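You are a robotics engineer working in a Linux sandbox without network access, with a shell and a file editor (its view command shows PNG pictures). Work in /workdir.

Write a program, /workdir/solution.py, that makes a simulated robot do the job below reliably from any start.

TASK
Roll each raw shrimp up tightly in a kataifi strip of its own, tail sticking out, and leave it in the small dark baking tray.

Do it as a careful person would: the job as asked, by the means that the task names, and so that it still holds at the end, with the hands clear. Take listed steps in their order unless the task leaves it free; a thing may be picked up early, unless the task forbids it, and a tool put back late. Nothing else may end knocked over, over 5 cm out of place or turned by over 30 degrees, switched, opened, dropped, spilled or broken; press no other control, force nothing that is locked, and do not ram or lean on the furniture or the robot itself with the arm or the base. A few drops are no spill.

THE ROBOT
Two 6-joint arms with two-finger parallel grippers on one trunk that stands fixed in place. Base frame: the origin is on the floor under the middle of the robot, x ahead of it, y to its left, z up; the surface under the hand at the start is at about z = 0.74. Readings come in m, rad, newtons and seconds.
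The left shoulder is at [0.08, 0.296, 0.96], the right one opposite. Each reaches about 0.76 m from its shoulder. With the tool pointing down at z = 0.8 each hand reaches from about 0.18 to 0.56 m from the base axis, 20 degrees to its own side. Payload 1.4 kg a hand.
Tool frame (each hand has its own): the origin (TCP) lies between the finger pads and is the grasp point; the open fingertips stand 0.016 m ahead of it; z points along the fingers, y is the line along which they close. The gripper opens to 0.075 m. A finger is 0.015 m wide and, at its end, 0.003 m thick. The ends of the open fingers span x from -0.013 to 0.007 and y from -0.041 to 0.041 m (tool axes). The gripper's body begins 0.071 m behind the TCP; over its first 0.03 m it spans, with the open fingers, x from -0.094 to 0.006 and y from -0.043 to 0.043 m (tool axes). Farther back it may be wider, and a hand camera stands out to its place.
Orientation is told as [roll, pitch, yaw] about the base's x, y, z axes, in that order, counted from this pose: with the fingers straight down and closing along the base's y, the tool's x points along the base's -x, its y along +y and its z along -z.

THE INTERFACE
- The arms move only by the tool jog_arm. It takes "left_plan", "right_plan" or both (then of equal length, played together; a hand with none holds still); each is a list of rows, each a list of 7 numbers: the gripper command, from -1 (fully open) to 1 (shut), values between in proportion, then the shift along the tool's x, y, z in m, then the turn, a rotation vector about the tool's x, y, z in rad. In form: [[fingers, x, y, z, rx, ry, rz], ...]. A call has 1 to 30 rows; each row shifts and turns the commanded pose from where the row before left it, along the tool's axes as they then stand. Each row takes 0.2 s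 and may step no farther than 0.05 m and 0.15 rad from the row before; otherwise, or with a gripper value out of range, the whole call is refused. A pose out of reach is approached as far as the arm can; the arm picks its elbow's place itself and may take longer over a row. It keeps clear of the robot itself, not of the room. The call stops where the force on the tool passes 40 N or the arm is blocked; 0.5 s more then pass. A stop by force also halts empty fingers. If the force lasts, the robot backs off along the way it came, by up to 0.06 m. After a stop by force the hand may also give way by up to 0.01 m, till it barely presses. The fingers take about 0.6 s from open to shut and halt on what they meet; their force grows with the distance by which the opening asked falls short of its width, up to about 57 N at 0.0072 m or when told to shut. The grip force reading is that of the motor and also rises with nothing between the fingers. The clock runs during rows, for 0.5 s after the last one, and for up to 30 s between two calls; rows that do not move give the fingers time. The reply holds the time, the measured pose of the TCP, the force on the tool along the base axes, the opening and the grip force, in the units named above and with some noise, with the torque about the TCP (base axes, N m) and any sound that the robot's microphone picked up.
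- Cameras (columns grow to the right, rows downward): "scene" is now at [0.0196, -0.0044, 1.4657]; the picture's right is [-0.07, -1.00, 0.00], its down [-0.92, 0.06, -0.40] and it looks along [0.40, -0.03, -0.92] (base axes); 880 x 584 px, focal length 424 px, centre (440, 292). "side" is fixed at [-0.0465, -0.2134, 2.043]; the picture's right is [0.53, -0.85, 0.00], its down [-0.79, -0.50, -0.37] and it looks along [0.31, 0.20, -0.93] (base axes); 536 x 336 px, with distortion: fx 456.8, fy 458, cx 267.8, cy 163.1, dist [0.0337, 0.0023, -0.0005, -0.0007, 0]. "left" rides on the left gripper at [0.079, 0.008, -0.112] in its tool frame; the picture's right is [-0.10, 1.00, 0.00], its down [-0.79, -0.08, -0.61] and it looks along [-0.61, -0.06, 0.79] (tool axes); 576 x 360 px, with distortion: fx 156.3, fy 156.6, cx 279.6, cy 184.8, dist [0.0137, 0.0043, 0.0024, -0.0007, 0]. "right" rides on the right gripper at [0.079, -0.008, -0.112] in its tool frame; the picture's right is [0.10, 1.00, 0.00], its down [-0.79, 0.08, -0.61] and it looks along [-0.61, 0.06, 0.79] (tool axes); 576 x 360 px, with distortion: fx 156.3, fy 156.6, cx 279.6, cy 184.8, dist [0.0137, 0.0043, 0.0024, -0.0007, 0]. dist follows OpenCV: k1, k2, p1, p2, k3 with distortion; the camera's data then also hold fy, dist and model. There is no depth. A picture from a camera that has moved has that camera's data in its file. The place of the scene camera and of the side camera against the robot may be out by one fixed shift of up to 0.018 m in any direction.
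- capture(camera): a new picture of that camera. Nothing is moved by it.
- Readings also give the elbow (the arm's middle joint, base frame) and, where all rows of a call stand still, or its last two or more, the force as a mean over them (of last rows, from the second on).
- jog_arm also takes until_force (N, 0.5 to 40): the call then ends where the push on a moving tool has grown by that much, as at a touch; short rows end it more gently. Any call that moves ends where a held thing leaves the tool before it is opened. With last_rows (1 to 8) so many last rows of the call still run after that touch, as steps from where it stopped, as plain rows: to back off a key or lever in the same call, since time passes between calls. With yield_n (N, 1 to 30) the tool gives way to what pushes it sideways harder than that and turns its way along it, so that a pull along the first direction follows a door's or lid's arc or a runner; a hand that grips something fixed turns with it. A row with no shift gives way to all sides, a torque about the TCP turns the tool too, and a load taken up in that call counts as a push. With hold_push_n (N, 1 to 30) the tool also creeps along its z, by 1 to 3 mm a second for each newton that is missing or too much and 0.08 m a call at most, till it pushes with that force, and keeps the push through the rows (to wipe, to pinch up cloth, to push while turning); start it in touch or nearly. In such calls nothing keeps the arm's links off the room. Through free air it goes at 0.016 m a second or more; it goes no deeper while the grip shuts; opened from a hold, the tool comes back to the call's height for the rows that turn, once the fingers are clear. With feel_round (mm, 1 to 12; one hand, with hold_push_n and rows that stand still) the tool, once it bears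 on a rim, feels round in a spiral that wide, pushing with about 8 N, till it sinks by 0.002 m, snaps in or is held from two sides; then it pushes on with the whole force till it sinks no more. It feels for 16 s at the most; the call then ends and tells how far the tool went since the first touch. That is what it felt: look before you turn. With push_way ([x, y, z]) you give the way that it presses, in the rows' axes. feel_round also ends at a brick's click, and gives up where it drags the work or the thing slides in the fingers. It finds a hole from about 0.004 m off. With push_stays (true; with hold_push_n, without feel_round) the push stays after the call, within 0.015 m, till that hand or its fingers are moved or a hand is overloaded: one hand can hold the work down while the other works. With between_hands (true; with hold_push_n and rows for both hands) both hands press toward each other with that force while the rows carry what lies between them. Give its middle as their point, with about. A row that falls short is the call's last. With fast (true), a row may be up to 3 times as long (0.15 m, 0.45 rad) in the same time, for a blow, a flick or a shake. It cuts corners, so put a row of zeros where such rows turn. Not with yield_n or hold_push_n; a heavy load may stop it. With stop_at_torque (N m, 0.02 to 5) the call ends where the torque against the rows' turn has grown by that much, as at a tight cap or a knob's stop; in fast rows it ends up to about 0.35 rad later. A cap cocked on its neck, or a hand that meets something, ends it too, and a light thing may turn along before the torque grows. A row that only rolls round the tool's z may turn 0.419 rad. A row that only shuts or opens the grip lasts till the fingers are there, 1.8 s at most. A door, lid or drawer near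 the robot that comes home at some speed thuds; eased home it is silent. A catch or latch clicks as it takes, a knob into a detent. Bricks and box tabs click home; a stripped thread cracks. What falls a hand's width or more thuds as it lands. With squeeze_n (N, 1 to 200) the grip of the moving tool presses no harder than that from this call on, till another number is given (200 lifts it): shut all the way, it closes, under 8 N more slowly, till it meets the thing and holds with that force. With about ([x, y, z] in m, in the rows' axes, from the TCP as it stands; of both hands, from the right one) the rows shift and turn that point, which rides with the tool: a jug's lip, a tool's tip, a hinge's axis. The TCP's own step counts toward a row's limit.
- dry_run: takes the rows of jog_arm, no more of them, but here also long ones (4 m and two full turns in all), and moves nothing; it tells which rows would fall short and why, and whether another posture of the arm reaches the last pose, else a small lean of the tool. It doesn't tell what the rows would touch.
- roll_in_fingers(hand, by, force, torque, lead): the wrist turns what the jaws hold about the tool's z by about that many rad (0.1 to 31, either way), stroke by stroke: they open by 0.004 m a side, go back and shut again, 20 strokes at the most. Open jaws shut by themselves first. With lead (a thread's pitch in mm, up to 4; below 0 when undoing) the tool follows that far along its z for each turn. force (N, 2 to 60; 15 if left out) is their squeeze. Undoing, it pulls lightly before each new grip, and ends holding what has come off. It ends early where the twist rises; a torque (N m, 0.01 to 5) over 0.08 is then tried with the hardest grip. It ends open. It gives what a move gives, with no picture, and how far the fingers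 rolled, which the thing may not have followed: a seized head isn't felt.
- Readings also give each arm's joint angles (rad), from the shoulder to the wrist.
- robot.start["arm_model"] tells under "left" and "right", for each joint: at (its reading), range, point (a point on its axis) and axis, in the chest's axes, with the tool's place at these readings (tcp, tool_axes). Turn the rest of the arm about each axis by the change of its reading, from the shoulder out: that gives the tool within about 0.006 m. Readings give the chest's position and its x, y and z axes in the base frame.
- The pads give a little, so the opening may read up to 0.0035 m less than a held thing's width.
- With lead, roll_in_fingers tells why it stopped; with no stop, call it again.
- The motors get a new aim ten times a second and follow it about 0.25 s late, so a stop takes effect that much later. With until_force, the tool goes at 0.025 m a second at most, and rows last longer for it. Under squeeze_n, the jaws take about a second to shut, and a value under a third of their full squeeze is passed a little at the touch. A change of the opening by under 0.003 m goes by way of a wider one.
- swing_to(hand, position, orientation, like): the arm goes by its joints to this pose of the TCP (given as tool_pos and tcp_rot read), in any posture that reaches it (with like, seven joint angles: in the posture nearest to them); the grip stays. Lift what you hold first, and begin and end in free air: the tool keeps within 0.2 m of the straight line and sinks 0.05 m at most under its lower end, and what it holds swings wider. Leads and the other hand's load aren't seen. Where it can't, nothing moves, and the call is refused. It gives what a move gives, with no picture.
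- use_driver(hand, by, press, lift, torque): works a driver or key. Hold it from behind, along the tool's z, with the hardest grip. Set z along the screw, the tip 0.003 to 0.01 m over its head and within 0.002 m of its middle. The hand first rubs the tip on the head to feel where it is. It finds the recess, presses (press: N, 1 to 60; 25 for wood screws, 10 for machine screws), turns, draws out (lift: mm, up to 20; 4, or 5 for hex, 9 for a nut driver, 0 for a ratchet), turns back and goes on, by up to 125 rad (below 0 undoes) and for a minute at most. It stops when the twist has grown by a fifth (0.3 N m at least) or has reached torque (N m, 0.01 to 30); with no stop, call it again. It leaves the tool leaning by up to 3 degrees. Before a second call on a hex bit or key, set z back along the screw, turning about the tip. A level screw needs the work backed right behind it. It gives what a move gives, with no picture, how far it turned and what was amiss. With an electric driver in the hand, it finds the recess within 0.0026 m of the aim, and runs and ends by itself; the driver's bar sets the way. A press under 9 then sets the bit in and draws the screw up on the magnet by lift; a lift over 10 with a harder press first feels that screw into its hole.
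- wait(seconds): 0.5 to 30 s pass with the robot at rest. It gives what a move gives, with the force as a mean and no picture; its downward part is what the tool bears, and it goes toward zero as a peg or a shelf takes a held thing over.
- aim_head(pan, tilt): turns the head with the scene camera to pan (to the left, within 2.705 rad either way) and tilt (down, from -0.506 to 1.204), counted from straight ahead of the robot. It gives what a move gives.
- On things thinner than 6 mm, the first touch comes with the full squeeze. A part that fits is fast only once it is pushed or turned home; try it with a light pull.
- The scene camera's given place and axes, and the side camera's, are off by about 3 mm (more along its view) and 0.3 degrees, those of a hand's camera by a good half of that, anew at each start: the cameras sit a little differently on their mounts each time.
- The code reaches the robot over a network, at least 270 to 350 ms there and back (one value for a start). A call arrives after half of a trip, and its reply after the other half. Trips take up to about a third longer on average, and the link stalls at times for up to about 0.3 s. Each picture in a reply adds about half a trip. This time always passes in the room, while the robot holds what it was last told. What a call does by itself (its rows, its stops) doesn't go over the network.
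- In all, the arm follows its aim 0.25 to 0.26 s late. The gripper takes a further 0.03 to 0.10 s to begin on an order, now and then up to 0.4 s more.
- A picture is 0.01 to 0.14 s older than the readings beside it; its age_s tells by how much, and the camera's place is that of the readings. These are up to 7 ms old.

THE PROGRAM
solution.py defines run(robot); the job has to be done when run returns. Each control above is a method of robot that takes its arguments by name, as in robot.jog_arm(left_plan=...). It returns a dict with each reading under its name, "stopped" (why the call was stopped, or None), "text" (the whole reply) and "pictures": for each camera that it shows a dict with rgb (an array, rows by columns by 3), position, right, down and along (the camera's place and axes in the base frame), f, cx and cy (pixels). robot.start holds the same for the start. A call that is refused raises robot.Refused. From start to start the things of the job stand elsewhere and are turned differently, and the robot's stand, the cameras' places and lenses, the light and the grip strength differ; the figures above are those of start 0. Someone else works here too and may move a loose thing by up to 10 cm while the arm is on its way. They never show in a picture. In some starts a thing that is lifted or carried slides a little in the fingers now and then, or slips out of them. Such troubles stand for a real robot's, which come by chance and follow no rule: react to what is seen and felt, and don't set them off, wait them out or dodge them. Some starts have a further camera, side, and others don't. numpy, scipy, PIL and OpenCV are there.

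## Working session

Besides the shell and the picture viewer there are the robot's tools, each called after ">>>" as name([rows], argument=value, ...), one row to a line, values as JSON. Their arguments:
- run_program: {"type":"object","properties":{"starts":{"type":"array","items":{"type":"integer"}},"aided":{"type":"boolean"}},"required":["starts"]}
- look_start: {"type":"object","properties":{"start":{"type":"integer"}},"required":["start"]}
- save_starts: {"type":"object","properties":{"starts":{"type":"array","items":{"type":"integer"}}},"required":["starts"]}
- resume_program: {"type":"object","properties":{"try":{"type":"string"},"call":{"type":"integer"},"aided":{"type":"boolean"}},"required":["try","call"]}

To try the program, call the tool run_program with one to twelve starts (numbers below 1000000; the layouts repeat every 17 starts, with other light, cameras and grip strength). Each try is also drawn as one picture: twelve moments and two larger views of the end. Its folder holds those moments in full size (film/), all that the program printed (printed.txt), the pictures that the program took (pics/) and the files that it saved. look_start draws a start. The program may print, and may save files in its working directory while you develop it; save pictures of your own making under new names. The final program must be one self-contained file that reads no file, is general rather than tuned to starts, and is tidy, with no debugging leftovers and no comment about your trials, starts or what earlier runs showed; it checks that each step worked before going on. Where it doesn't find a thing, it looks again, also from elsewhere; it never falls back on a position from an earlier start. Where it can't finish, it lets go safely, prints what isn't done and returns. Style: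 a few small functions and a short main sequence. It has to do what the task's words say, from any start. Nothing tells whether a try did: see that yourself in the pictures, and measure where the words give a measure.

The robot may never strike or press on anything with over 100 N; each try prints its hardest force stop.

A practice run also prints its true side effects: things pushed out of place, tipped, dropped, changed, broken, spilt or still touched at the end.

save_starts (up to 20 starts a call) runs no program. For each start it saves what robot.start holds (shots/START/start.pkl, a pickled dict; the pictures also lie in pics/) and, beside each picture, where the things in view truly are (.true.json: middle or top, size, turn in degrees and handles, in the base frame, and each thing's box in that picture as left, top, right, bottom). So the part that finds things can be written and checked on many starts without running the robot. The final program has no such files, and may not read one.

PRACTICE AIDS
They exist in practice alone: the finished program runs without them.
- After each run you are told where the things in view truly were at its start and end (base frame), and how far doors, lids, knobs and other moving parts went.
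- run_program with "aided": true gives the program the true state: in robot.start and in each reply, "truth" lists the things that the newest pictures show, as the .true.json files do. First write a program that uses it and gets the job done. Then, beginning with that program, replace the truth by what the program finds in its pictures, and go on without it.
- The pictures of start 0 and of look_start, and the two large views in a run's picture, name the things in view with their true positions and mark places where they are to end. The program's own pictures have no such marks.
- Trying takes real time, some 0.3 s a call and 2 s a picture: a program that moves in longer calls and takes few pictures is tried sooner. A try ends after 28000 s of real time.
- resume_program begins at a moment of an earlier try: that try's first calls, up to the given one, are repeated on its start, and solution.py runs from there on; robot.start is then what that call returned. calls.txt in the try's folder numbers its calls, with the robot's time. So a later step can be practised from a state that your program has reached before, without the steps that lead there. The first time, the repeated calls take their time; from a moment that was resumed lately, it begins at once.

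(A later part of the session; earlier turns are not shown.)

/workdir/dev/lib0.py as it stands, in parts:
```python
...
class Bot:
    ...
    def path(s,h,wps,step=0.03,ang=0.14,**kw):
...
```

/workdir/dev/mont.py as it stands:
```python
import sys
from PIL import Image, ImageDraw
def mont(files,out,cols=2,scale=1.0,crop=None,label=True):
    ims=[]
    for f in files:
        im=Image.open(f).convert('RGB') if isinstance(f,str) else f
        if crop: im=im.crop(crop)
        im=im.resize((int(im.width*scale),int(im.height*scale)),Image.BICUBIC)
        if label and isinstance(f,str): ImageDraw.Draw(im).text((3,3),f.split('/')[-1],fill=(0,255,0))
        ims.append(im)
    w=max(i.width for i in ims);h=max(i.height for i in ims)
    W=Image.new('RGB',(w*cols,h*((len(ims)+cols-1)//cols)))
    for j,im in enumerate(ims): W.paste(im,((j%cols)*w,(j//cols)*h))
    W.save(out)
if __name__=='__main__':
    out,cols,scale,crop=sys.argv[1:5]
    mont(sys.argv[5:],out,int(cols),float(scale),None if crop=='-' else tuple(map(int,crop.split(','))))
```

>>> run_program(starts=[0,13,15], aided=true)

```text
start 0: the program ran to its end; ended at 204 s after 120 calls; force stops 22, the hardest at 68 N; side effects: none; picture: runs/010_start0/film.png
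truly, at the start (base frame, m): small dark baking tray top [0.34, -0.235, 0.744], turned -90.0 degrees; buttered kataifi strip middle [0.333, 0.093, 0.763], its own corners [[0.219, 0.114, 0.761], [0.218, 0.074, 0.761], [0.449, 0.074, 0.763], [0.449, 0.109, 0.763]], 100% lying open; buttered kataifi strip middle [0.331, -0.037, 0.763], its own corners [[0.216, -0.017, 0.761], [0.217, -0.054, 0.761], [0.445, -0.058, 0.763], [0.448, -0.019, 0.763]], 100% lying open; straightened raw shrimp middle [0.297, 0.328, 0.755], turned -34.0 degrees; straightened raw shrimp middle [0.473, 0.328, 0.75], turned -76.0 degrees; pastry board middle [0.363, 0.027, 0.751], turned -91.0 degrees; blue shrimp dish middle [0.289, 0.304, 0.746], turned -83.0 degrees; small dark baking tray middle [0.34, -0.235, 0.747], turned -90.0 degrees; recipe leaflet middle [0.612, 0.05, 0.873], turned -89.0 degrees
truly, at the end (base frame, m): small dark baking tray top [0.34, -0.235, 0.744], turned -90.0 degrees; buttered kataifi strip middle [0.311, 0.081, 0.769], its own corners [[0.261, 0.108, 0.763], [0.261, 0.068, 0.763], [0.363, 0.054, 0.765], [0.354, 0.083, 0.777]], 55% lying open; buttered kataifi strip middle [0.365, -0.045, 0.763], its own corners [[0.253, -0.011, 0.763], [0.25, -0.049, 0.763], [0.476, -0.078, 0.763], [0.483, -0.04, 0.763]], 100% lying open; straightened raw shrimp middle [0.31, 0.161, 0.772], turned -66.0 degrees; straightened raw shrimp middle [0.473, 0.328, 0.75], turned -76.0 degrees; pastry board middle [0.392, 0.019, 0.751], turned -93.0 degrees; blue shrimp dish middle [0.289, 0.304, 0.746], turned -83.0 degrees; small dark baking tray middle [0.34, -0.235, 0.747], turned -90.0 degrees; recipe leaflet middle [0.623, 0.047, 0.873], turned -91.0 degrees; sealed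 dough carton middle [0.6, -0.328, 0.765], turned -94.0 degrees

start 13: the program ran to its end; ended at 190 s after 120 calls; force stops 0; side effects: none; picture: runs/010_start13/film.png
truly, at the start (base frame, m): small dark baking tray top [0.39, -0.185, 0.744], turned -90.0 degrees; buttered kataifi strip middle [0.36, 0.178, 0.763], its own corners [[0.245, 0.201, 0.761], [0.244, 0.161, 0.761], [0.475, 0.157, 0.763], [0.476, 0.192, 0.763]], 100% lying open; buttered kataifi strip middle [0.355, 0.048, 0.763], its own corners [[0.24, 0.071, 0.761], [0.241, 0.034, 0.761], [0.468, 0.025, 0.763], [0.472, 0.064, 0.763]], 100% lying open; straightened raw shrimp middle [0.335, 0.368, 0.756], turned -42.0 degrees; straightened raw shrimp middle [0.426, 0.38, 0.755], turned -85.0 degrees; pastry board middle [0.388, 0.112, 0.751], turned -92.0 degrees; blue shrimp dish middle [0.392, 0.376, 0.746], turned -81.0 degrees; small dark baking tray middle [0.39, -0.185, 0.747], turned -90.0 degrees; recipe leaflet middle [0.65, 0.107, 0.873], turned -88.0 degrees
truly, at the end (base frame, m): small dark baking tray top [0.39, -0.185, 0.744], turned -90.0 degrees; buttered kataifi strip middle [0.309, 0.183, 0.768], its own corners [[0.243, 0.2, 0.748], [0.242, 0.16, 0.747], [0.32, 0.174, 0.786], [0.329, 0.208, 0.789]], 54% lying open; buttered kataifi strip middle [0.354, 0.048, 0.763], its own corners [[0.239, 0.07, 0.761], [0.24, 0.033, 0.761], [0.467, 0.026, 0.763], [0.47, 0.065, 0.763]], 100% lying open; straightened raw shrimp middle [0.311, 0.151, 0.773], turned -46.0 degrees; straightened raw shrimp middle [0.426, 0.38, 0.755], turned -85.0 degrees; pastry board middle [0.387, 0.112, 0.751], turned -92.0 degrees; blue shrimp dish middle [0.392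, 0.376, 0.746], turned -81.0 degrees; recipe leaflet middle [0.65, 0.107, 0.873], turned -88.0 degrees; small dark baking tray middle [0.39, -0.185, 0.747], turned -90.0 degrees; sealed dough carton middle [0.65, -0.278, 0.765], turned -94.0 degrees

start 15: the program ran to its end; ended at 193 s after 130 calls; force stops 19, the hardest at 44 N; side effects: none; picture: runs/010_start15/film.png
truly, at the start (base frame, m): small dark baking tray top [0.49, -0.285, 0.744], turned -90.0 degrees; buttered kataifi strip middle [0.424, 0.05, 0.763], its own corners [[0.308, 0.066, 0.761], [0.309, 0.026, 0.761], [0.54, 0.036, 0.763], [0.539, 0.072, 0.763]], 100% lying open; buttered kataifi strip middle [0.427, -0.08, 0.763], its own corners [[0.311, -0.064, 0.761], [0.314, -0.101, 0.761], [0.541, -0.095, 0.763], [0.543, -0.056, 0.763]], 100% lying open; straightened raw shrimp middle [0.409, 0.26, 0.755], turned 48.0 degrees; straightened raw shrimp middle [0.615, 0.235, 0.75], turned 66.0 degrees; pastry board middle [0.457, -0.014, 0.751], turned -88.0 degrees; blue shrimp dish middle [0.437, 0.282, 0.746], turned -107.0 degrees; small dark baking tray middle [0.49, -0.285, 0.747], turned -90.0 degrees; recipe leaflet middle [0.759, 0.0, 0.873], turned -90.0 degrees
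truly, at the end (base frame, m): small dark baking tray top [0.49, -0.285, 0.744], turned -90.0 degrees; buttered kataifi strip middle [0.477, 0.004, 0.769], its own corners [[0.474, -0.006, 0.768], [0.46, -0.042, 0.766], [0.548, 0.047, 0.763], [0.53, 0.078, 0.763]], 69% lying open; buttered kataifi strip middle [0.431, -0.08, 0.763], its own corners [[0.315, -0.063, 0.761], [0.318, -0.1, 0.761], [0.545, -0.097, 0.763], [0.547, -0.058, 0.763]], 100% lying open; straightened raw shrimp middle [0.443, 0.04, 0.772], turned -81.0 degrees; straightened raw shrimp middle [0.615, 0.235, 0.75], turned 66.0 degrees; pastry board middle [0.461, -0.015, 0.751], turned -89.0 degrees; blue shrimp dish middle [0.437, 0.282, 0.746], turned -107.0 degrees; recipe leaflet middle [0.759, 0.0, 0.873], turned -90.0 degrees; small dark baking tray middle [0.49, -0.285, 0.747], turned -90.0 degrees
```

```bash
cd /workdir; ls runs
```

```text
002_start4
003_start4
004_start1
005_start4
006_start12
007_start12
008_start12
009_start12
010_start0
010_start13
010_start15
```

```bash
cd /workdir; for r in runs/010*; do ls -l --time-style=full-iso $r/film.png $r/pics/$(ls $r/pics | head -1) $r/log.txt $r/solution.py| awk '{print $7,$9}'; done; cat > dev/see.sh <<'E'
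cd /workdir; R=$1; cat $R/log.txt | cut -c1-200 | sed -E 's/ +/ /g; s/eR=\[[^]]*\] //; s/left //'; tail -1 $R/calls.txt
python3 dev/mont.py v/a.png ${2:-6} ${3:-2} ${4:-200,80,360,230} $(ls $R/pics/*${5:-left}.png | grep -v /000_)
E
bash dev/see.sh runs/010_start13
```

```text
00:00:00.000000000 runs/010_start0/film.png
20:50:29.692072998 runs/010_start0/log.txt
00:00:00.000000000 runs/010_start0/pics/000_left.json
20:39:59.403548636 runs/010_start0/solution.py
00:00:00.000000000 runs/010_start13/film.png
20:46:37.212061884 runs/010_start13/log.txt
00:00:00.000000000 runs/010_start13/pics/000_left.json
20:39:59.508935743 runs/010_start13/solution.py
00:00:00.000000000 runs/010_start15/film.png
20:48:02.112065942 runs/010_start15/log.txt
00:00:00.000000000 runs/010_start15/pics/000_left.json
20:39:59.745864726 runs/010_start15/solution.py
 X stopped in row 6 (hand): touch
touch t=10.6 p=[0.346 0.3536 0.7611] e=[0. 0. 0.] F=[3.6, -0.8, 3.0] w=0.045 gf=0.0
grip t=14.3 p=[0.3469 0.3544 0.7621] e=[ 0.9 0.8 -1. ] F=[2.2, 0.7, -0.4] w=0.0211 gf=4.2
lay t=22.8 p=[0.4134 0.1735 0.7814] e=[-1.9 0.6 1.6] F=[-0.5, -1.2, 0.8] w=0.0211 gf=4.2
 T placed sh[409, 179, 775] y-88 t0 | st[[245,201,761],[244,161,761],[475,157,763],[476,192,763]] top0.763 op1.0
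s0 0.06537490311663936 [0.4754 0.1745 0.762 ] [-0.9996 0.0281 -0. ]
 X stopped in row 4 (hand): touch
shut t=35.9 p=[0.463 0.1834 0.7761] e=[-4.9 1. 0.6] F=[-2.8, 1.2, 4.6] w=0.0 gf=46.2
 T sh[410, 178, 775] y-88 t0 | st[[246,201,761],[244,161,761],[476,156,763],[478,192,763]] top0.763 op1.0
90 t=39.5 p=[0.4211 0.1824 0.8289] e=[-0.7 -0.7 -1.6] F=[4.4, -1.0, -0.2] w=0.0 gf=46.3
 T sh[410, 178, 775] y-88 t0 | st[[246,201,761],[244,161,761],[475,156,763],[477,192,763]] top0.763 op1.0
205 t=42.8 p=[0.3786 0.1816 0.7881] e=[-2.8 -2.6 -2.6] F=[1.2, 0.5, 1.9] w=0.0 gf=46.1
 T sh[410, 178, 775] y-88 t0 | st[[246,201,761],[244,161,761],[475,156,763],[477,192,763]] top0.763 op1.0
up t=45.9 p=[0.3762 0.1774 0.8134] e=[ 5.8 -7.1 2.7] F=[2.3, 0.8, -1.3] w=0.016 gf=0.0
 T sh[410, 178, 775] y-88 t0 | st[[246,201,761],[244,161,761],[475,156,763],[477,192,763]] top0.763 op1.0
c 0.06434717137505296
down t=52.8 p=[0.4116 0.1843 0.7821] e=[-0.2 -2.8 1.1] F=[0.6, -0.6, 1.1] w=0.04 gf=0.0
 T sh[410, 178, 775] y-88 t0 | st[[246,201,761],[244,161,761],[475,156,763],[477,192,763]] top0.763 op1.0
closed0 t=55.7 p=[0.4129 0.184 0.7819] e=[ 1.1 -3.1 0.9] F=[-2.9, 0.1, 0.6] w=0.0192 gf=7.4
 T sh[412, 178, 775] y-87 t8 | st[[246,201,761],[244,161,761],[475,156,763],[477,192,763]] top0.763 op1.0
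turned0 t=58.5 p=[0.3956 0.182 0.776 ] e=[-6.3 -1.6 -7.2] F=[0.9, 0.5, 1.5] w=0.0192 gf=7.8
 T sh[400, 175, 790] y-88 t31 | st[[246,201,761],[244,161,761],[475,156,763],[477,192,763]] top0.763 op1.0
back0 t=64.5 p=[0.4266 0.1791 0.7831] e=[31.3 -8.4 -0. ] F=[8.0, -0.9, 15.3] w=0.0315 gf=1.6
 T sh[400, 176, 775] y-92 t0 | st[[245,201,761],[244,161,761],[475,156,763],[477,192,763]] top0.763 op1.0
closed1 t=67.5 p=[0.4353 0.1789 0.7801] e=[40. -8.6 -3. ] F=[7.8, -0.5, 11.8] w=0.0027 gf=3.2
 T sh[398, 176, 775] y-92 t0 | st[[244,201,761],[243,161,760],[473,156,763],[475,192,763]] top0.764 op1.0
 X stopped in row 7 (hand): the held thing left the tool; the commanded pose is now the measured one
turned1 t=70.1 p=[0.4044 0.1819 0.7844] e=[0. 0. 0.] F=[-2.7, 0.0, -0.3] w=0.0 gf=45.6
 T sh[366, 170, 774] y-76 t78 | st[[243,201,760],[242,161,760],[445,163,763],[444,199,763]] top0.778 op0.97
back1 t=77.2 p=[0.4104 0.1817 0.7859] e=[ 7.9 -4. 3.7] F=[8.0, -1.7, 17.4] w=0.0151 gf=0.5
 T sh[355, 173, 774] y-79 t73 | st[[243,201,759],[241,161,759],[434,163,763],[432,199,763]] top0.772 op0.91
turned2 t=82.6 p=[0.3819 0.1855 0.7795] e=[-11.8 1.7 -3.7] F=[1.6, -0.1, 1.7] w=0.0 gf=5.8
 T sh[351, 172, 774] y-75 t78 | st[[243,201,755],[242,161,754],[408,165,763],[406,201,763]] top0.784 op0.81
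back2 t=88.6 p=[0.4059 0.1823 0.7853] e=[ 5.8 -2.6 1.9] F=[7.5, -2.0, 13.2] w=0.0121 gf=0.4
 T sh[351, 172, 774] y-75 t78 | st[[243,201,756],[242,161,754],[408,165,763],[406,201,763]] top0.784 op0.81
turned3 t=94.0 p=[0.3745 0.186 0.777 ] e=[-15.2 2. -6.2] F=[0.3, 0.9, 1.7] w=0.0 gf=14.6
 T sh[334, 167, 772] y-67 t154 | st[[243,201,754],[242,161,753],[387,166,789],[384,200,795]] top0.796 op0.7
back3 t=99.9 p=[0.4024 0.1821 0.786 ] e=[ 8.1 -3.4 3.7] F=[7.8, -0.9, 17.4] w=0.0121 gf=0.2
 T sh[334, 166, 772] y-67 t157 | st[[243,201,752],[243,160,751],[406,164,767],[420,192,774]] top0.781 op0.84
turned4 t=105.0 p=[0.3695 0.1871 0.777 ] e=[-16.1 3. -6.2] F=[-0.9, 0.0, 2.6] w=0.001 gf=4.3
back4 t=110.6 p=[0.3982 0.1828 0.7867] e=[ 8.3 -2.4 5.1] F=[8.7, -0.7, 20.0] w=0.0133 gf=0.5
 T sh[332, 166, 773] y-67 t157 | st[[244,200,749],[243,160,748],[400,166,766],[418,181,778]] top0.778 op0.82
turned5 t=115.9 p=[0.3671 0.1862 0.7781] e=[-14.4 2. -5.1] F=[0.6, 0.4, 2.9] w=0.0 gf=27.7
back5 t=121.5 p=[0.3939 0.1826 0.7854] e=[ 5.8 -2.3 2.1] F=[6.7, -1.3, 13.3] w=0.0121 gf=0.5
 T sh[331, 166, 773] y-66 t162 | st[[243,200,748],[242,160,747],[378,170,779],[392,200,768]] top0.783 op0.7
turned6 t=127.0 p=[0.3626 0.1879 0.778 ] e=[-14.8 3.6 -5.2] F=[0.9, 0.8, 2.3] w=0.0 gf=7.4
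back6 t=132.6 p=[0.3892 0.1831 0.7858] e=[ 4.6 -1.4 2.6] F=[7.5, -1.6, 12.7] w=0.0121 gf=0.8
 T sh[327, 165, 773] y-67 t167 | st[[243,200,748],[242,160,747],[352,175,787],[367,206,784]] top0.789 op0.61
turned7 t=138.0 p=[0.3622 0.1868 0.7809] e=[-11.1 2.4 -2.3] F=[0.2, 1.1, 3.1] w=0.0 gf=9.4
back7 t=143.6 p=[0.3857 0.1835 0.7855] e=[ 5.8 -1.1 2. ] F=[8.0, -0.6, 13.6] w=0.0121 gf=1.4
 T sh[325, 165, 773] y-56 t161 | st[[243,200,748],[242,160,747],[345,176,786],[363,206,785]] top0.79 op0.6
turned8 t=148.7 p=[0.3549 0.1871 0.778 ] e=[-14.4 2.6 -5.2] F=[0.0, 0.8, 3.0] w=0.0005 gf=0.0
back8 t=154.2 p=[0.3813 0.1835 0.7858] e=[ 5.4 -0.8 2.7] F=[7.2, -0.6, 13.7] w=0.0126 gf=0.8
 T sh[325, 164, 773] y-51 t157 | st[[243,200,748],[242,160,747],[337,179,791],[348,212,785]] top0.791 op0.59
turned9 t=159.8 p=[0.3555 0.1864 0.7823] e=[-9.7 1.8 -0.9] F=[1.1, -0.8, 1.1] w=0.0 gf=0.1
back9 t=165.3 p=[0.3753 0.1846 0.7863] e=[1.7 0.9 3.4] F=[2.6, -1.8, 10.1] w=0.0121 gf=0.1
 T sh[322, 162, 773] y-43 t137 | st[[243,200,748],[242,160,747],[331,181,791],[341,214,784]] top0.791 op0.58
turned10 t=170.2 p=[0.3456 0.1879 0.7785] e=[-15.5 3.1 -4.7] F=[0.1, 0.9, 2.4] w=0.0005 gf=0.0
back10 t=175.7 p=[0.3708 0.1842 0.7865] e=[0.9 0.1 3.7] F=[3.1, -0.5, 8.3] w=0.0126 gf=0.3
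 T sh[318, 158, 774] y-43 t104 | st[[243,200,748],[242,160,747],[321,178,790],[330,212,787]] top0.79 op0.55
turned11 t=180.9 p=[0.3476 0.1868 0.7827] e=[-9.4 1.9 -0.5] F=[0.5, 0.4, 2.4] w=0.0 gf=45.9
back11 t=186.5 p=[0.3675 0.1844 0.7861] e=[ 2.3 -0.2 3.2] F=[7.5, -1.2, 11.8] w=0.0121 gf=0.5
 T sh[311, 151, 773] y-46 t50 | st[[243,200,748],[242,160,747],[320,174,786],[329,208,789]] top0.789 op0.54
look t=189.8 p=[0.3483 0.1756 0.8124] e=[-15.1 6.3 -1. ] F=[2.2, 0.1, -0.2] w=0.075 gf=0.0
 T sh[311, 151, 773] y-46 t50 | st[[243,200,748],[242,160,747],[320,174,786],[329,208,789]] top0.789 op0.54
120 190.1 s capture
```

View /workdir/v/a.png

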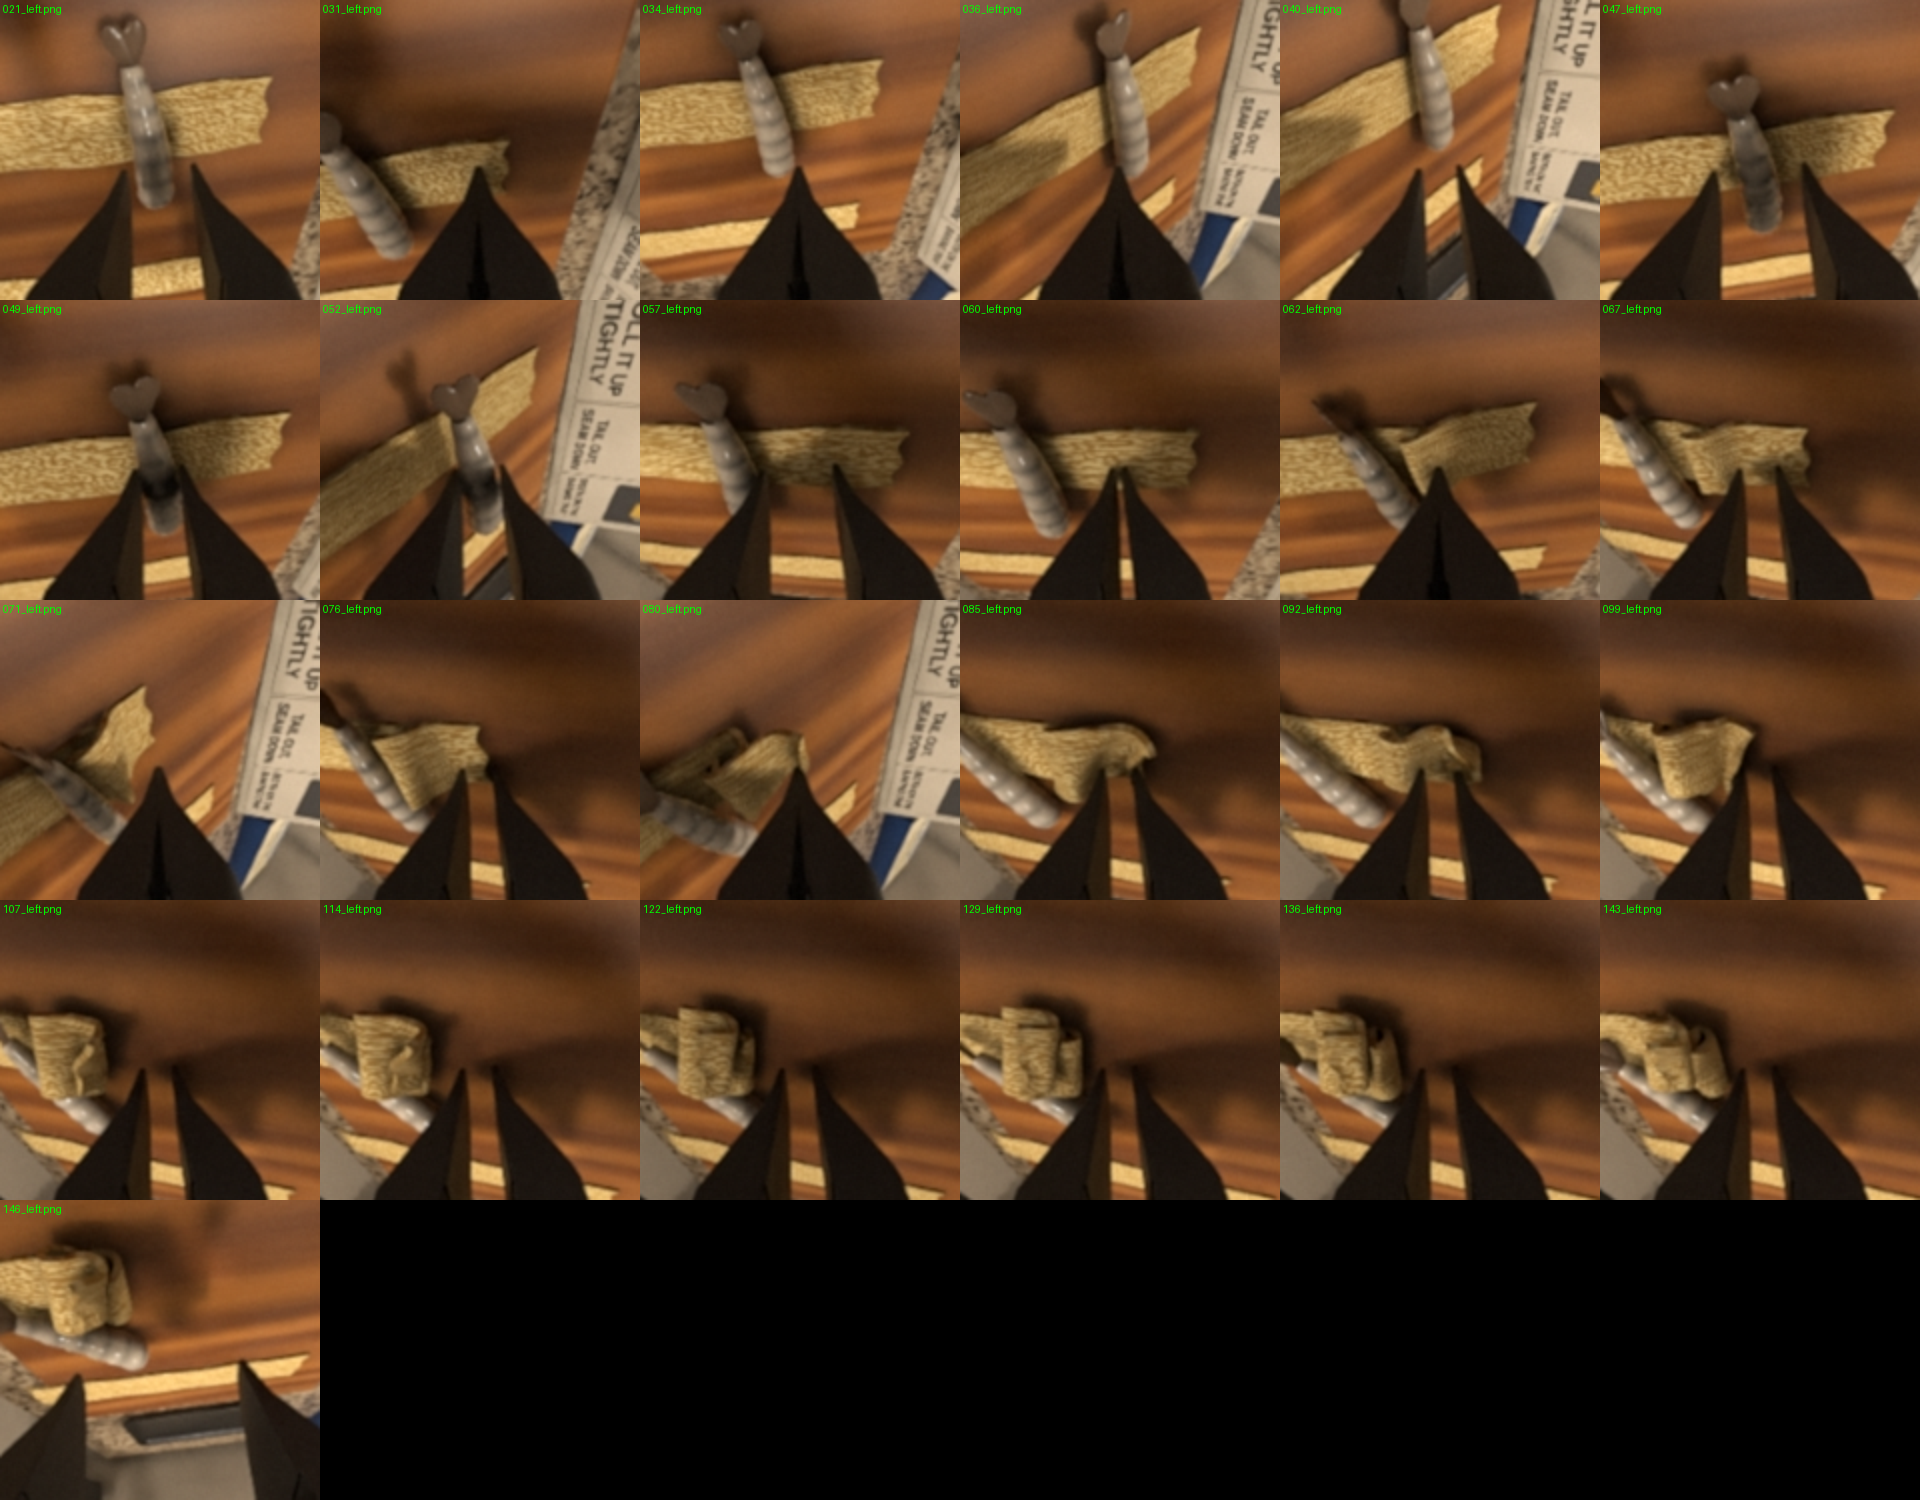

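```bash
cd /workdir; cat runs/010_start13/pics/052_left.json; cat > dev/cam.py <<'E'
import json,numpy as np,cv2
def load(f):
    c=json.load(open(f.replace('.png','.json'))); c['rgb']=cv2.imread(f)[:,:,::-1].copy(); return c
def proj(c,P):
    P=np.atleast_2d(P)-c['position']; X=np.c_[P@c['right'],P@c['down'],P@c['along']]
    K=np.array([[c['f'],0,c['cx']],[0,c.get('fy',c['f']),c['cy']],[0,0,1]])
    return cv2.projectPoints(X,np.zeros(3),np.zeros(3),K,np.array(c.get('dist',[0]*5),float))[0][:,0]
E
cat > dev/an3.py <<'E'
import sys; sys.path.insert(0,'dev')
from cam import *
from mont import mont
from PIL import Image
S1=[[0.245, 0.201, 0.761], [0.244, 0.161, 0.761], [0.475, 0.157, 0.763], [0.476, 0.192, 0.763]];S2=[[0.24, 0.071, 0.761], [0.241, 0.034, 0.761], [0.468, 0.025, 0.763], [0.472, 0.064, 0.763]]
a=np.radians(-2);Rz=np.array([[np.cos(a),-np.sin(a),0],[np.sin(a),np.cos(a),0],[0,0,1]])
B=[np.array([0.388,0.112,0.762])+Rz@[x*.13,y*.15,0] for x,y in((-1,-1),(-1,1),(1,1),(1,-1))]
ims=[]
for n in ('021','047','052','057'):
    c=load(f'runs/010_start13/pics/{n}_left.png'); im=cv2.resize(c['rgb'],None,fx=2,fy=2,interpolation=cv2.INTER_CUBIC)
    for poly in (S1,S2,B):
        poly=np.array(poly); pts=np.vstack([np.linspace(poly[i],poly[(i+1)%4],20) for i in range(4)])
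        cv2.polylines(im,[(proj(c,pts)*2+0.5).astype(np.int32)],True,(0,255,0),1)
    ims.append(Image.fromarray(im[:560,200:1000]))
mont(ims,'v/a.png',2)
E
python3 dev/an3.py
```

```text
{"position": [0.3535, 0.2892, 0.8517], "right": [0.7502, -0.1127, 0.6515], "down": [-0.5839, -0.5752, 0.573], "along": [0.3102, -0.8102, -0.4973], "f": 156.3, "cx": 279.6, "cy": 184.8, "fy": 156.6, "dist": [0.0137, 0.0043, 0.0024, -0.0007, 0], "model": "radial", "age_s": 0.025}
```

View /workdir/v/a.png

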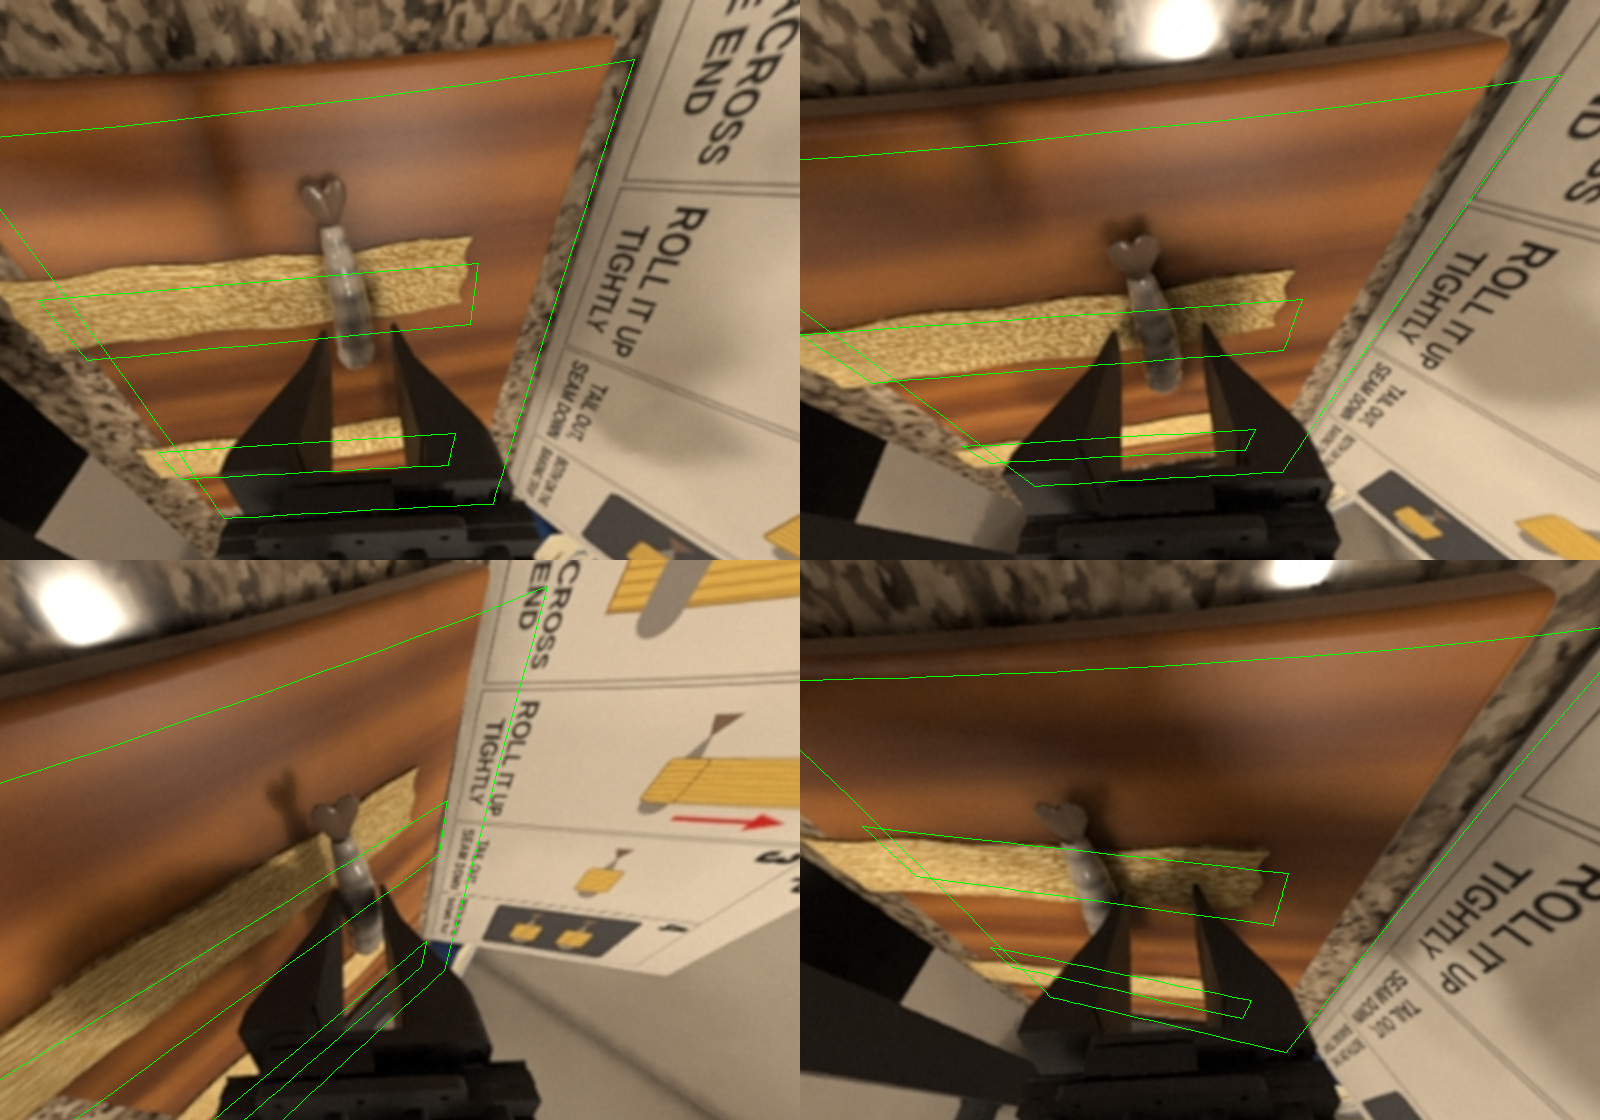

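```bash
cd /workdir; ls runs/010_start0/pics runs/010_start15/pics | grep left.png | tr '\n' ' '; python3 dev/mont.py v/a.png 3 1 - $(ls runs/010_start0/pics/*left.png | sed -n '2p;7p;9p') $(ls runs/010_start15/pics/*left.png | sed -n '2p;3p;6p') $(ls runs/005_start4/pics/*left.png | sed -n '2p') $(ls runs/004_start1/pics/*left.png | sed -n '2p') shots/{2,3,5,6}/pics/000_right.png
```

```text
000_left.png 020_left.png 030_left.png 032_left.png 035_left.png 038_left.png 046_left.png 049_left.png 051_left.png 056_left.png 059_left.png 061_left.png 066_left.png 070_left.png 075_left.png 079_left.png 084_left.png 091_left.png 099_left.png 106_left.png 114_left.png 121_left.png 128_left.png 135_left.png 142_left.png 145_left.png 000_left.png 023_left.png 030_left.png 036_left.png 039_left.png 042_left.png 045_left.png 047_left.png 051_left.png 059_left.png 061_left.png 064_left.png 069_left.png 071_left.png 074_left.png 079_left.png 083_left.png 088_left.png 091_left.png 097_left.png 104_left.png 111_left.png 119_left.png 126_left.png 133_left.png 140_left.png 147_left.png 154_left.png 157_left.png 
```

View /workdir/v/a.png

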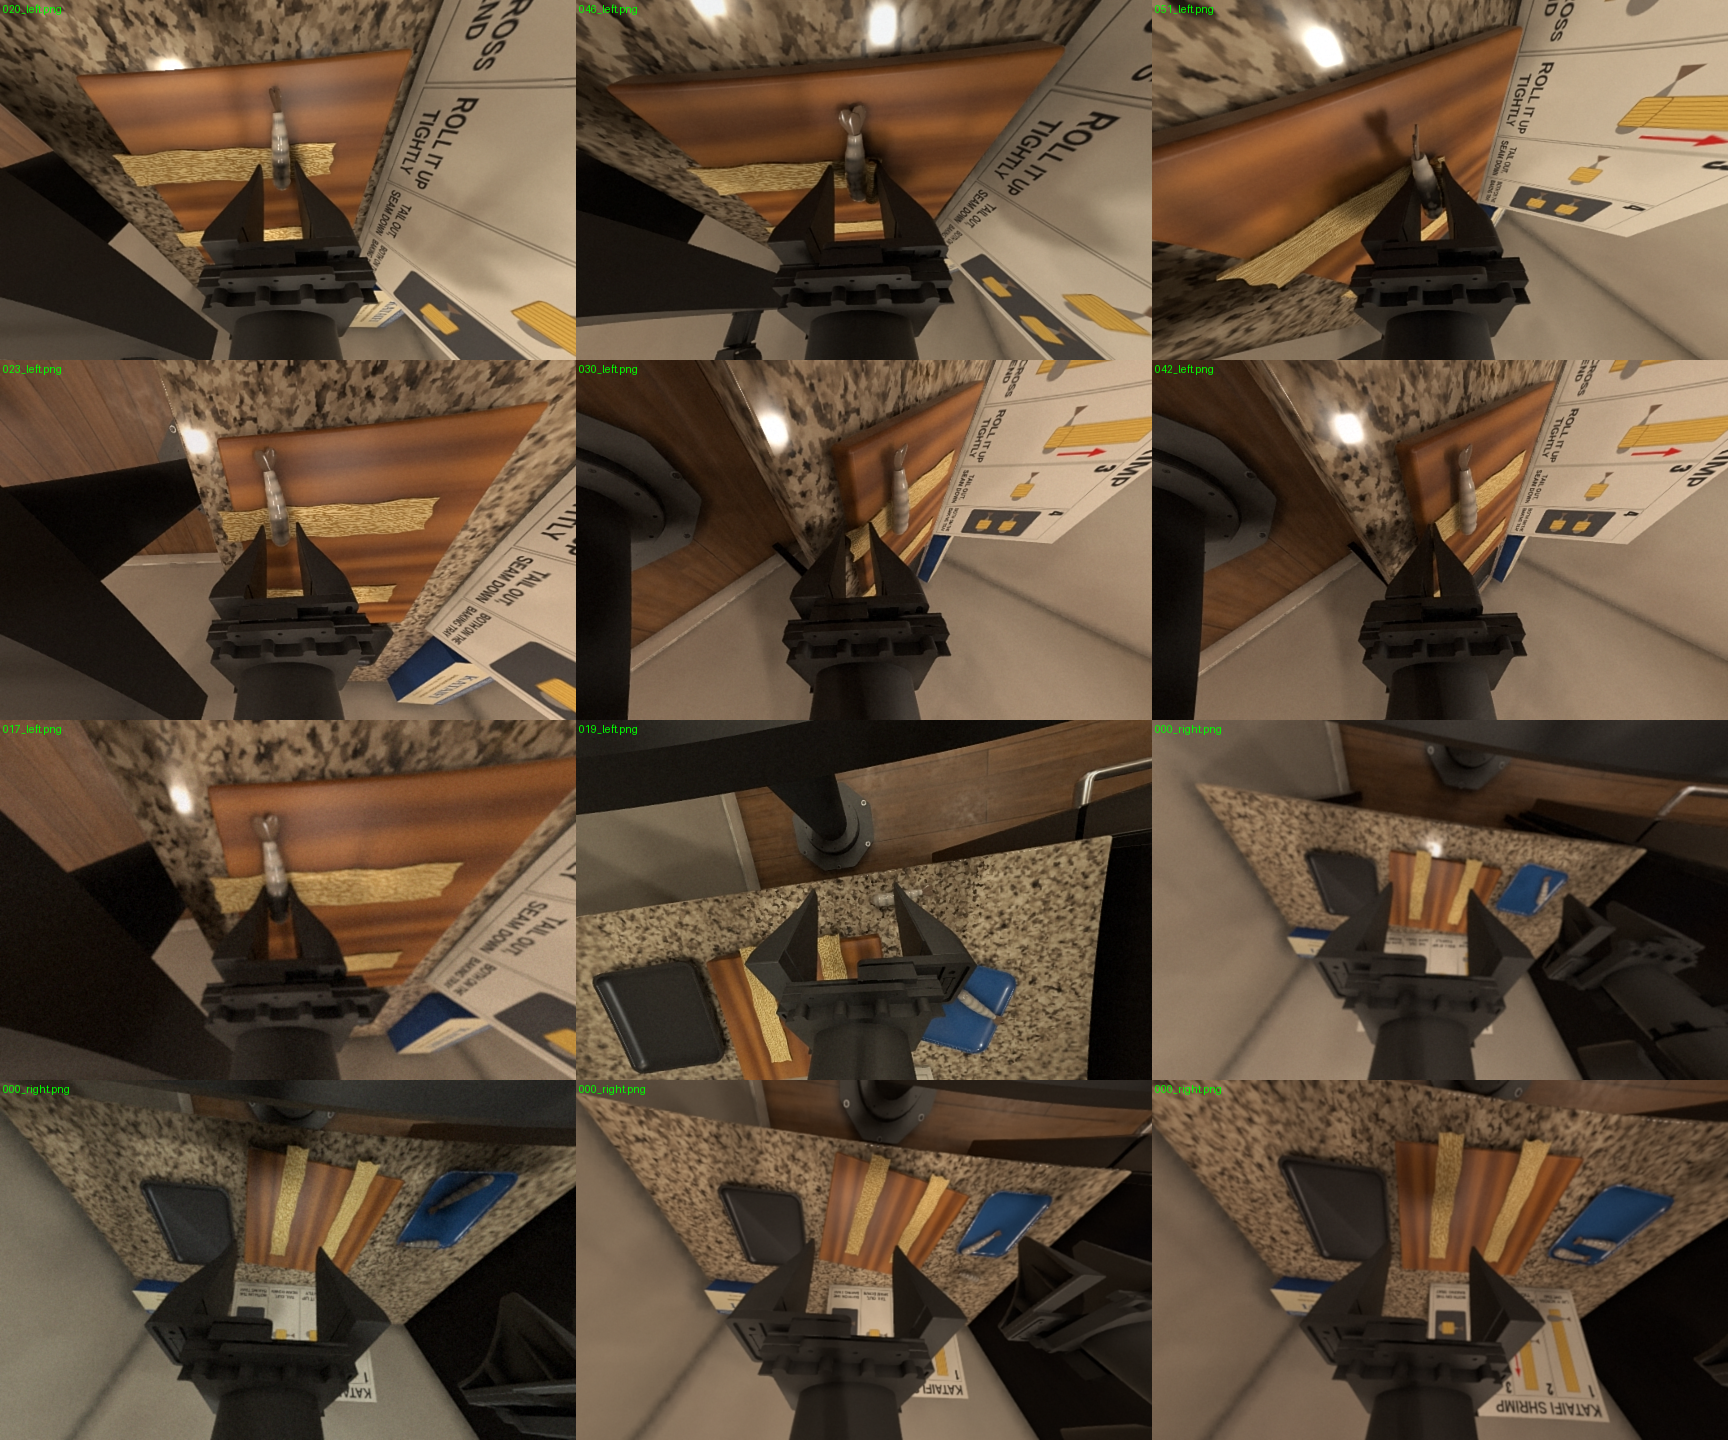

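```bash
cd /workdir; bash dev/see.sh runs/010_start15 | head -30; cp v/a.png v/b.png; bash dev/see.sh runs/010_start0 | head -28;  python3 dev/mont.py v/a.png 6 2 200,80,360,230 $(ls runs/010_start15/pics/*left.png | sed -n 2,13p) $(ls runs/010_start0/pics/*left.png | sed -n 2,13p)
```

```text
 X stopped in row 6 (hand): touch
touch t=10.8 p=[0.419 0.274 0.7631] e=[0. 0. 0.] F=[-2.0, 0.3, 1.1] w=0.045 gf=0.0
grip t=15.0 p=[0.4207 0.2738 0.764 ] e=[ 1.7 -0.2 -1.1] F=[2.0, -0.2, 0.3] w=0.0205 gf=6.8
lay t=26.8 p=[0.3715 0.0464 0.7816] e=[ 2. -1.2 -0.6] F=[1.2, -1.6, 0.5] w=0.0205 gf=7.4
 T placed sh[373, 76, 775] y-83 t1 | st[[308,66,761],[309,26,761],[540,36,763],[539,72,763]] top0.763 op1.0
s0 0.06707366787034746 [0.3085 0.046 0.762 ] [0.9994 0.0346 0. ]
low t=37.0 p=[0.3005 0.0522 0.7738] e=[ 4.1 -2.1 -3.1] F=[1.5, -2.3, -3.5] w=0.0241 gf=0.0
 T sh[373, 76, 775] y-83 t1 | st[[309,66,759],[309,26,760],[540,36,763],[539,72,763]] top0.763 op1.0
under t=42.0 p=[0.3151 0.0508 0.7724] e=[ 0.1 2.4 -6.6] F=[-1.9, 0.5, -3.9] w=0.0242 gf=0.7
 T sh[375, 75, 775] y-84 t1 | st[[310,65,766],[312,28,760],[542,35,763],[541,71,763]] top0.767 op1.0
raised t=44.6 p=[0.3158 0.0532 0.785 ] e=[-0.8 -1.5 -6.8] F=[-3.2, -2.1, -4.0] w=0.0242 gf=1.3
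 T sh[375, 76, 775] y-84 t1 | st[[317,66,781],[312,31,767],[542,35,763],[541,71,763]] top0.781 op1.0
shut t=46.9 p=[0.3113 0.0531 0.7804] e=[ 3.1 -1.3 -2.9] F=[1.3, 0.0, 3.0] w=0.002 gf=47.1
 T sh[377, 76, 775] y-84 t1 | st[[320,68,778],[316,29,774],[544,35,763],[543,70,763]] top0.778 op1.0
90 t=50.5 p=[0.3699 0.0499 0.831 ] e=[ 9.9 -4.9 2.3] F=[-1.6, 1.4, 0.1] w=0.002 gf=46.8
 T sh[387, 77, 775] y-82 t49 | st[[368,65,827],[364,26,826],[544,35,763],[543,70,763]] top0.827 op0.85
205 t=53.6 p=[0.4099 0.0529 0.7928] e=[10.3 -3.3 -0.2] F=[-3.0, 1.5, 2.7] w=0.002 gf=46.2
 T sh[390, 77, 775] y-80 t62 | st[[414,63,795],[413,24,796],[544,35,763],[543,70,763]] top0.796 op0.82
up t=56.5 p=[0.4181 0.0536 0.8122] e=[ 7.5 -3. -0.8] F=[-4.6, 2.3, 0.9] w=0.0159 gf=0.1
 T sh[389, 77, 775] y-87 t49 | st[[419,57,767],[415,17,771],[544,35,763],[543,70,763]] top0.788 op0.86
c 0.08184405171614827
down t=64.3 p=[0.3916 0.0552 0.7824] e=[ 5.3 -2.9 -0.4] F=[3.6, -2.4, 3.6] w=0.0399 gf=0.0
 T sh[389, 77, 775] y-87 t52 | st[[419,57,765],[416,17,771],[544,35,763],[543,70,763]] top0.788 op0.86
closed0 t=67.0 p=[0.3929 0.0561 0.7826] e=[ 6.6 -2. -0.2] F=[-0.9, 0.8, 0.4] w=0.0242 gf=19.1
 T sh[397, 78, 775] y-89 t49 | st[[415,58,766],[421,19,775],[544,35,763],[543,70,763]] top0.79 op0.8
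turned0 t=69.2 p=[0.4114 0.051 0.7838] e=[15.3 -5.1 -0.9] F=[-0.7, 0.4, 3.9] w=0.025 gf=7.1
 T sh[412, 71, 779] y-85 t67 | st[[427,50,765],[436,13,770],[549,36,763],[546,72,763]] top0.797 op0.75
 X stopped in row 9 (hand): the force on the tool passed its limit at 40 N (the readings are from after the stop); the commanded pose is now the measured one
back0 t=74.8 p=[0.3909 0.0569 0.7896] e=[0.8 3.4 7.5] F=[-7.4, 2.3, 19.8] w=0.0357 gf=0.1
 T sh[398, 68, 775] y-92 t12 | st[[420,49,774],[418,9,777],[542,36,763],[541,71,763]] top0.789 op0.82
 X stopped in row 6 (hand): touch
touch t=10.4 p=[0.3094 0.3185 0.7614] e=[0. 0. 0.] F=[0.2, -0.8, 4.0] w=0.0448 gf=0.1
grip t=14.2 p=[0.3121 0.3181 0.7632] e=[ 2.7 -0.4 -0.2] F=[0.4, -0.8, 1.5] w=0.021 gf=6.8
lay t=22.2 p=[0.3908 0.0885 0.7831] e=[ 3. -2.4 6.5] F=[0.9, 0.5, 4.8] w=0.021 gf=6.6
 T placed sh[391, 113, 774] y-91 t61 | st[[218,114,761],[218,74,761],[446,73,763],[447,109,763]] top0.763 op1.0
s0 0.05883514508288943 [0.4495 0.0915 0.762 ] [-0.9999 0.0108 -0. ]
 X stopped in row 3 (hand): touch
shut t=39.8 p=[0.4417 0.0985 0.7821] e=[-1.5 1. 1.8] F=[0.8, -0.9, 5.4] w=0.0014 gf=56.9
 T sh[391, 113, 774] y-90 t61 | st[[219,114,761],[218,74,761],[446,72,763],[440,108,763]] top0.769 op1.0
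90 t=42.8 p=[0.4019 0.0994 0.8223] e=[-0.3 0.4 -1.6] F=[4.2, -1.9, -1.5] w=0.0014 gf=56.6
 T sh[388, 114, 774] y-91 t84 | st[[219,114,761],[218,74,761],[414,79,809],[401,110,802]] top0.809 op0.91
 X stopped in row 8 (hand): the force on the tool passed its limit at 45 N (the readings are from after the stop); the commanded pose is now the measured one
205 t=45.9 p=[0.3499 0.1074 0.788 ] e=[0. 0. 0.] F=[-1.0, -1.1, 0.4] w=0.0 gf=56.0
 T sh[377, 115, 772] y-104 t156 | st[[230,117,763],[228,77,763],[351,90,784],[359,117,768]] top0.79 op0.78
up t=48.5 p=[0.3379 0.1073 0.8063] e=[-1. -0.2 -1.7] F=[0.6, 0.5, -2.3] w=0.0161 gf=0.1
 T sh[379, 115, 773] y-110 t157 | st[[230,117,763],[228,77,763],[352,86,790],[350,119,787]] top0.793 op0.81
c 0.07670974894914466
down t=56.2 p=[0.3749 0.0989 0.7828] e=[10.1 -1.4 1.1] F=[4.6, 0.9, 8.0] w=0.0403 gf=0.9
 T sh[379, 111, 772] y-90 t161 | st[[230,117,763],[228,77,763],[400,73,773],[396,107,766]] top0.793 op0.85
closed0 t=58.7 p=[0.3773 0.0986 0.783 ] e=[12.5 -1.7 1.3] F=[5.3, -0.1, 5.7] w=0.0266 gf=4.6
 T sh[377, 111, 773] y-88 t162 | st[[230,117,763],[228,77,763],[400,73,773],[392,106,766]] top0.794 op0.83
turned0 t=61.6 p=[0.3624 0.0999 0.7878] e=[-1.1 0.4 4.6] F=[-10.8, 1.5, 20.3] w=0.021 gf=3.5
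 T sh[355, 112, 793] y-89 t48 | st[[230,117,763],[228,77,763],[382,73,788],[380,106,775]] top0.802 op0.77
back0 t=67.7 p=[0.3784 0.098 0.7854] e=[12.8 -2.9 -2.5] F=[7.9, -2.4, 13.0] w=0.0392 gf=0.7
 T sh[371, 112, 775] y-91 t147 | st[[230,117,763],[228,77,763],[405,71,763],[392,105,763]] top0.787 op0.84
closed1 t=71.3 p=[0.3655 0.1023 0.7846] e=[-0.1 1.4 -3.3] F=[-2.4, 1.1, 1.4] w=0.0231 gf=8.2
 T sh[362, 118, 779] y-86 t116 | st[[230,117,763],[228,76,763],[379,74,765],[368,110,763]] top0.796 op0.75
 X stopped in row 12 (hand): the force on the tool passed its limit at 48 N (the readings are from after the stop); the commanded pose is now the measured one
```

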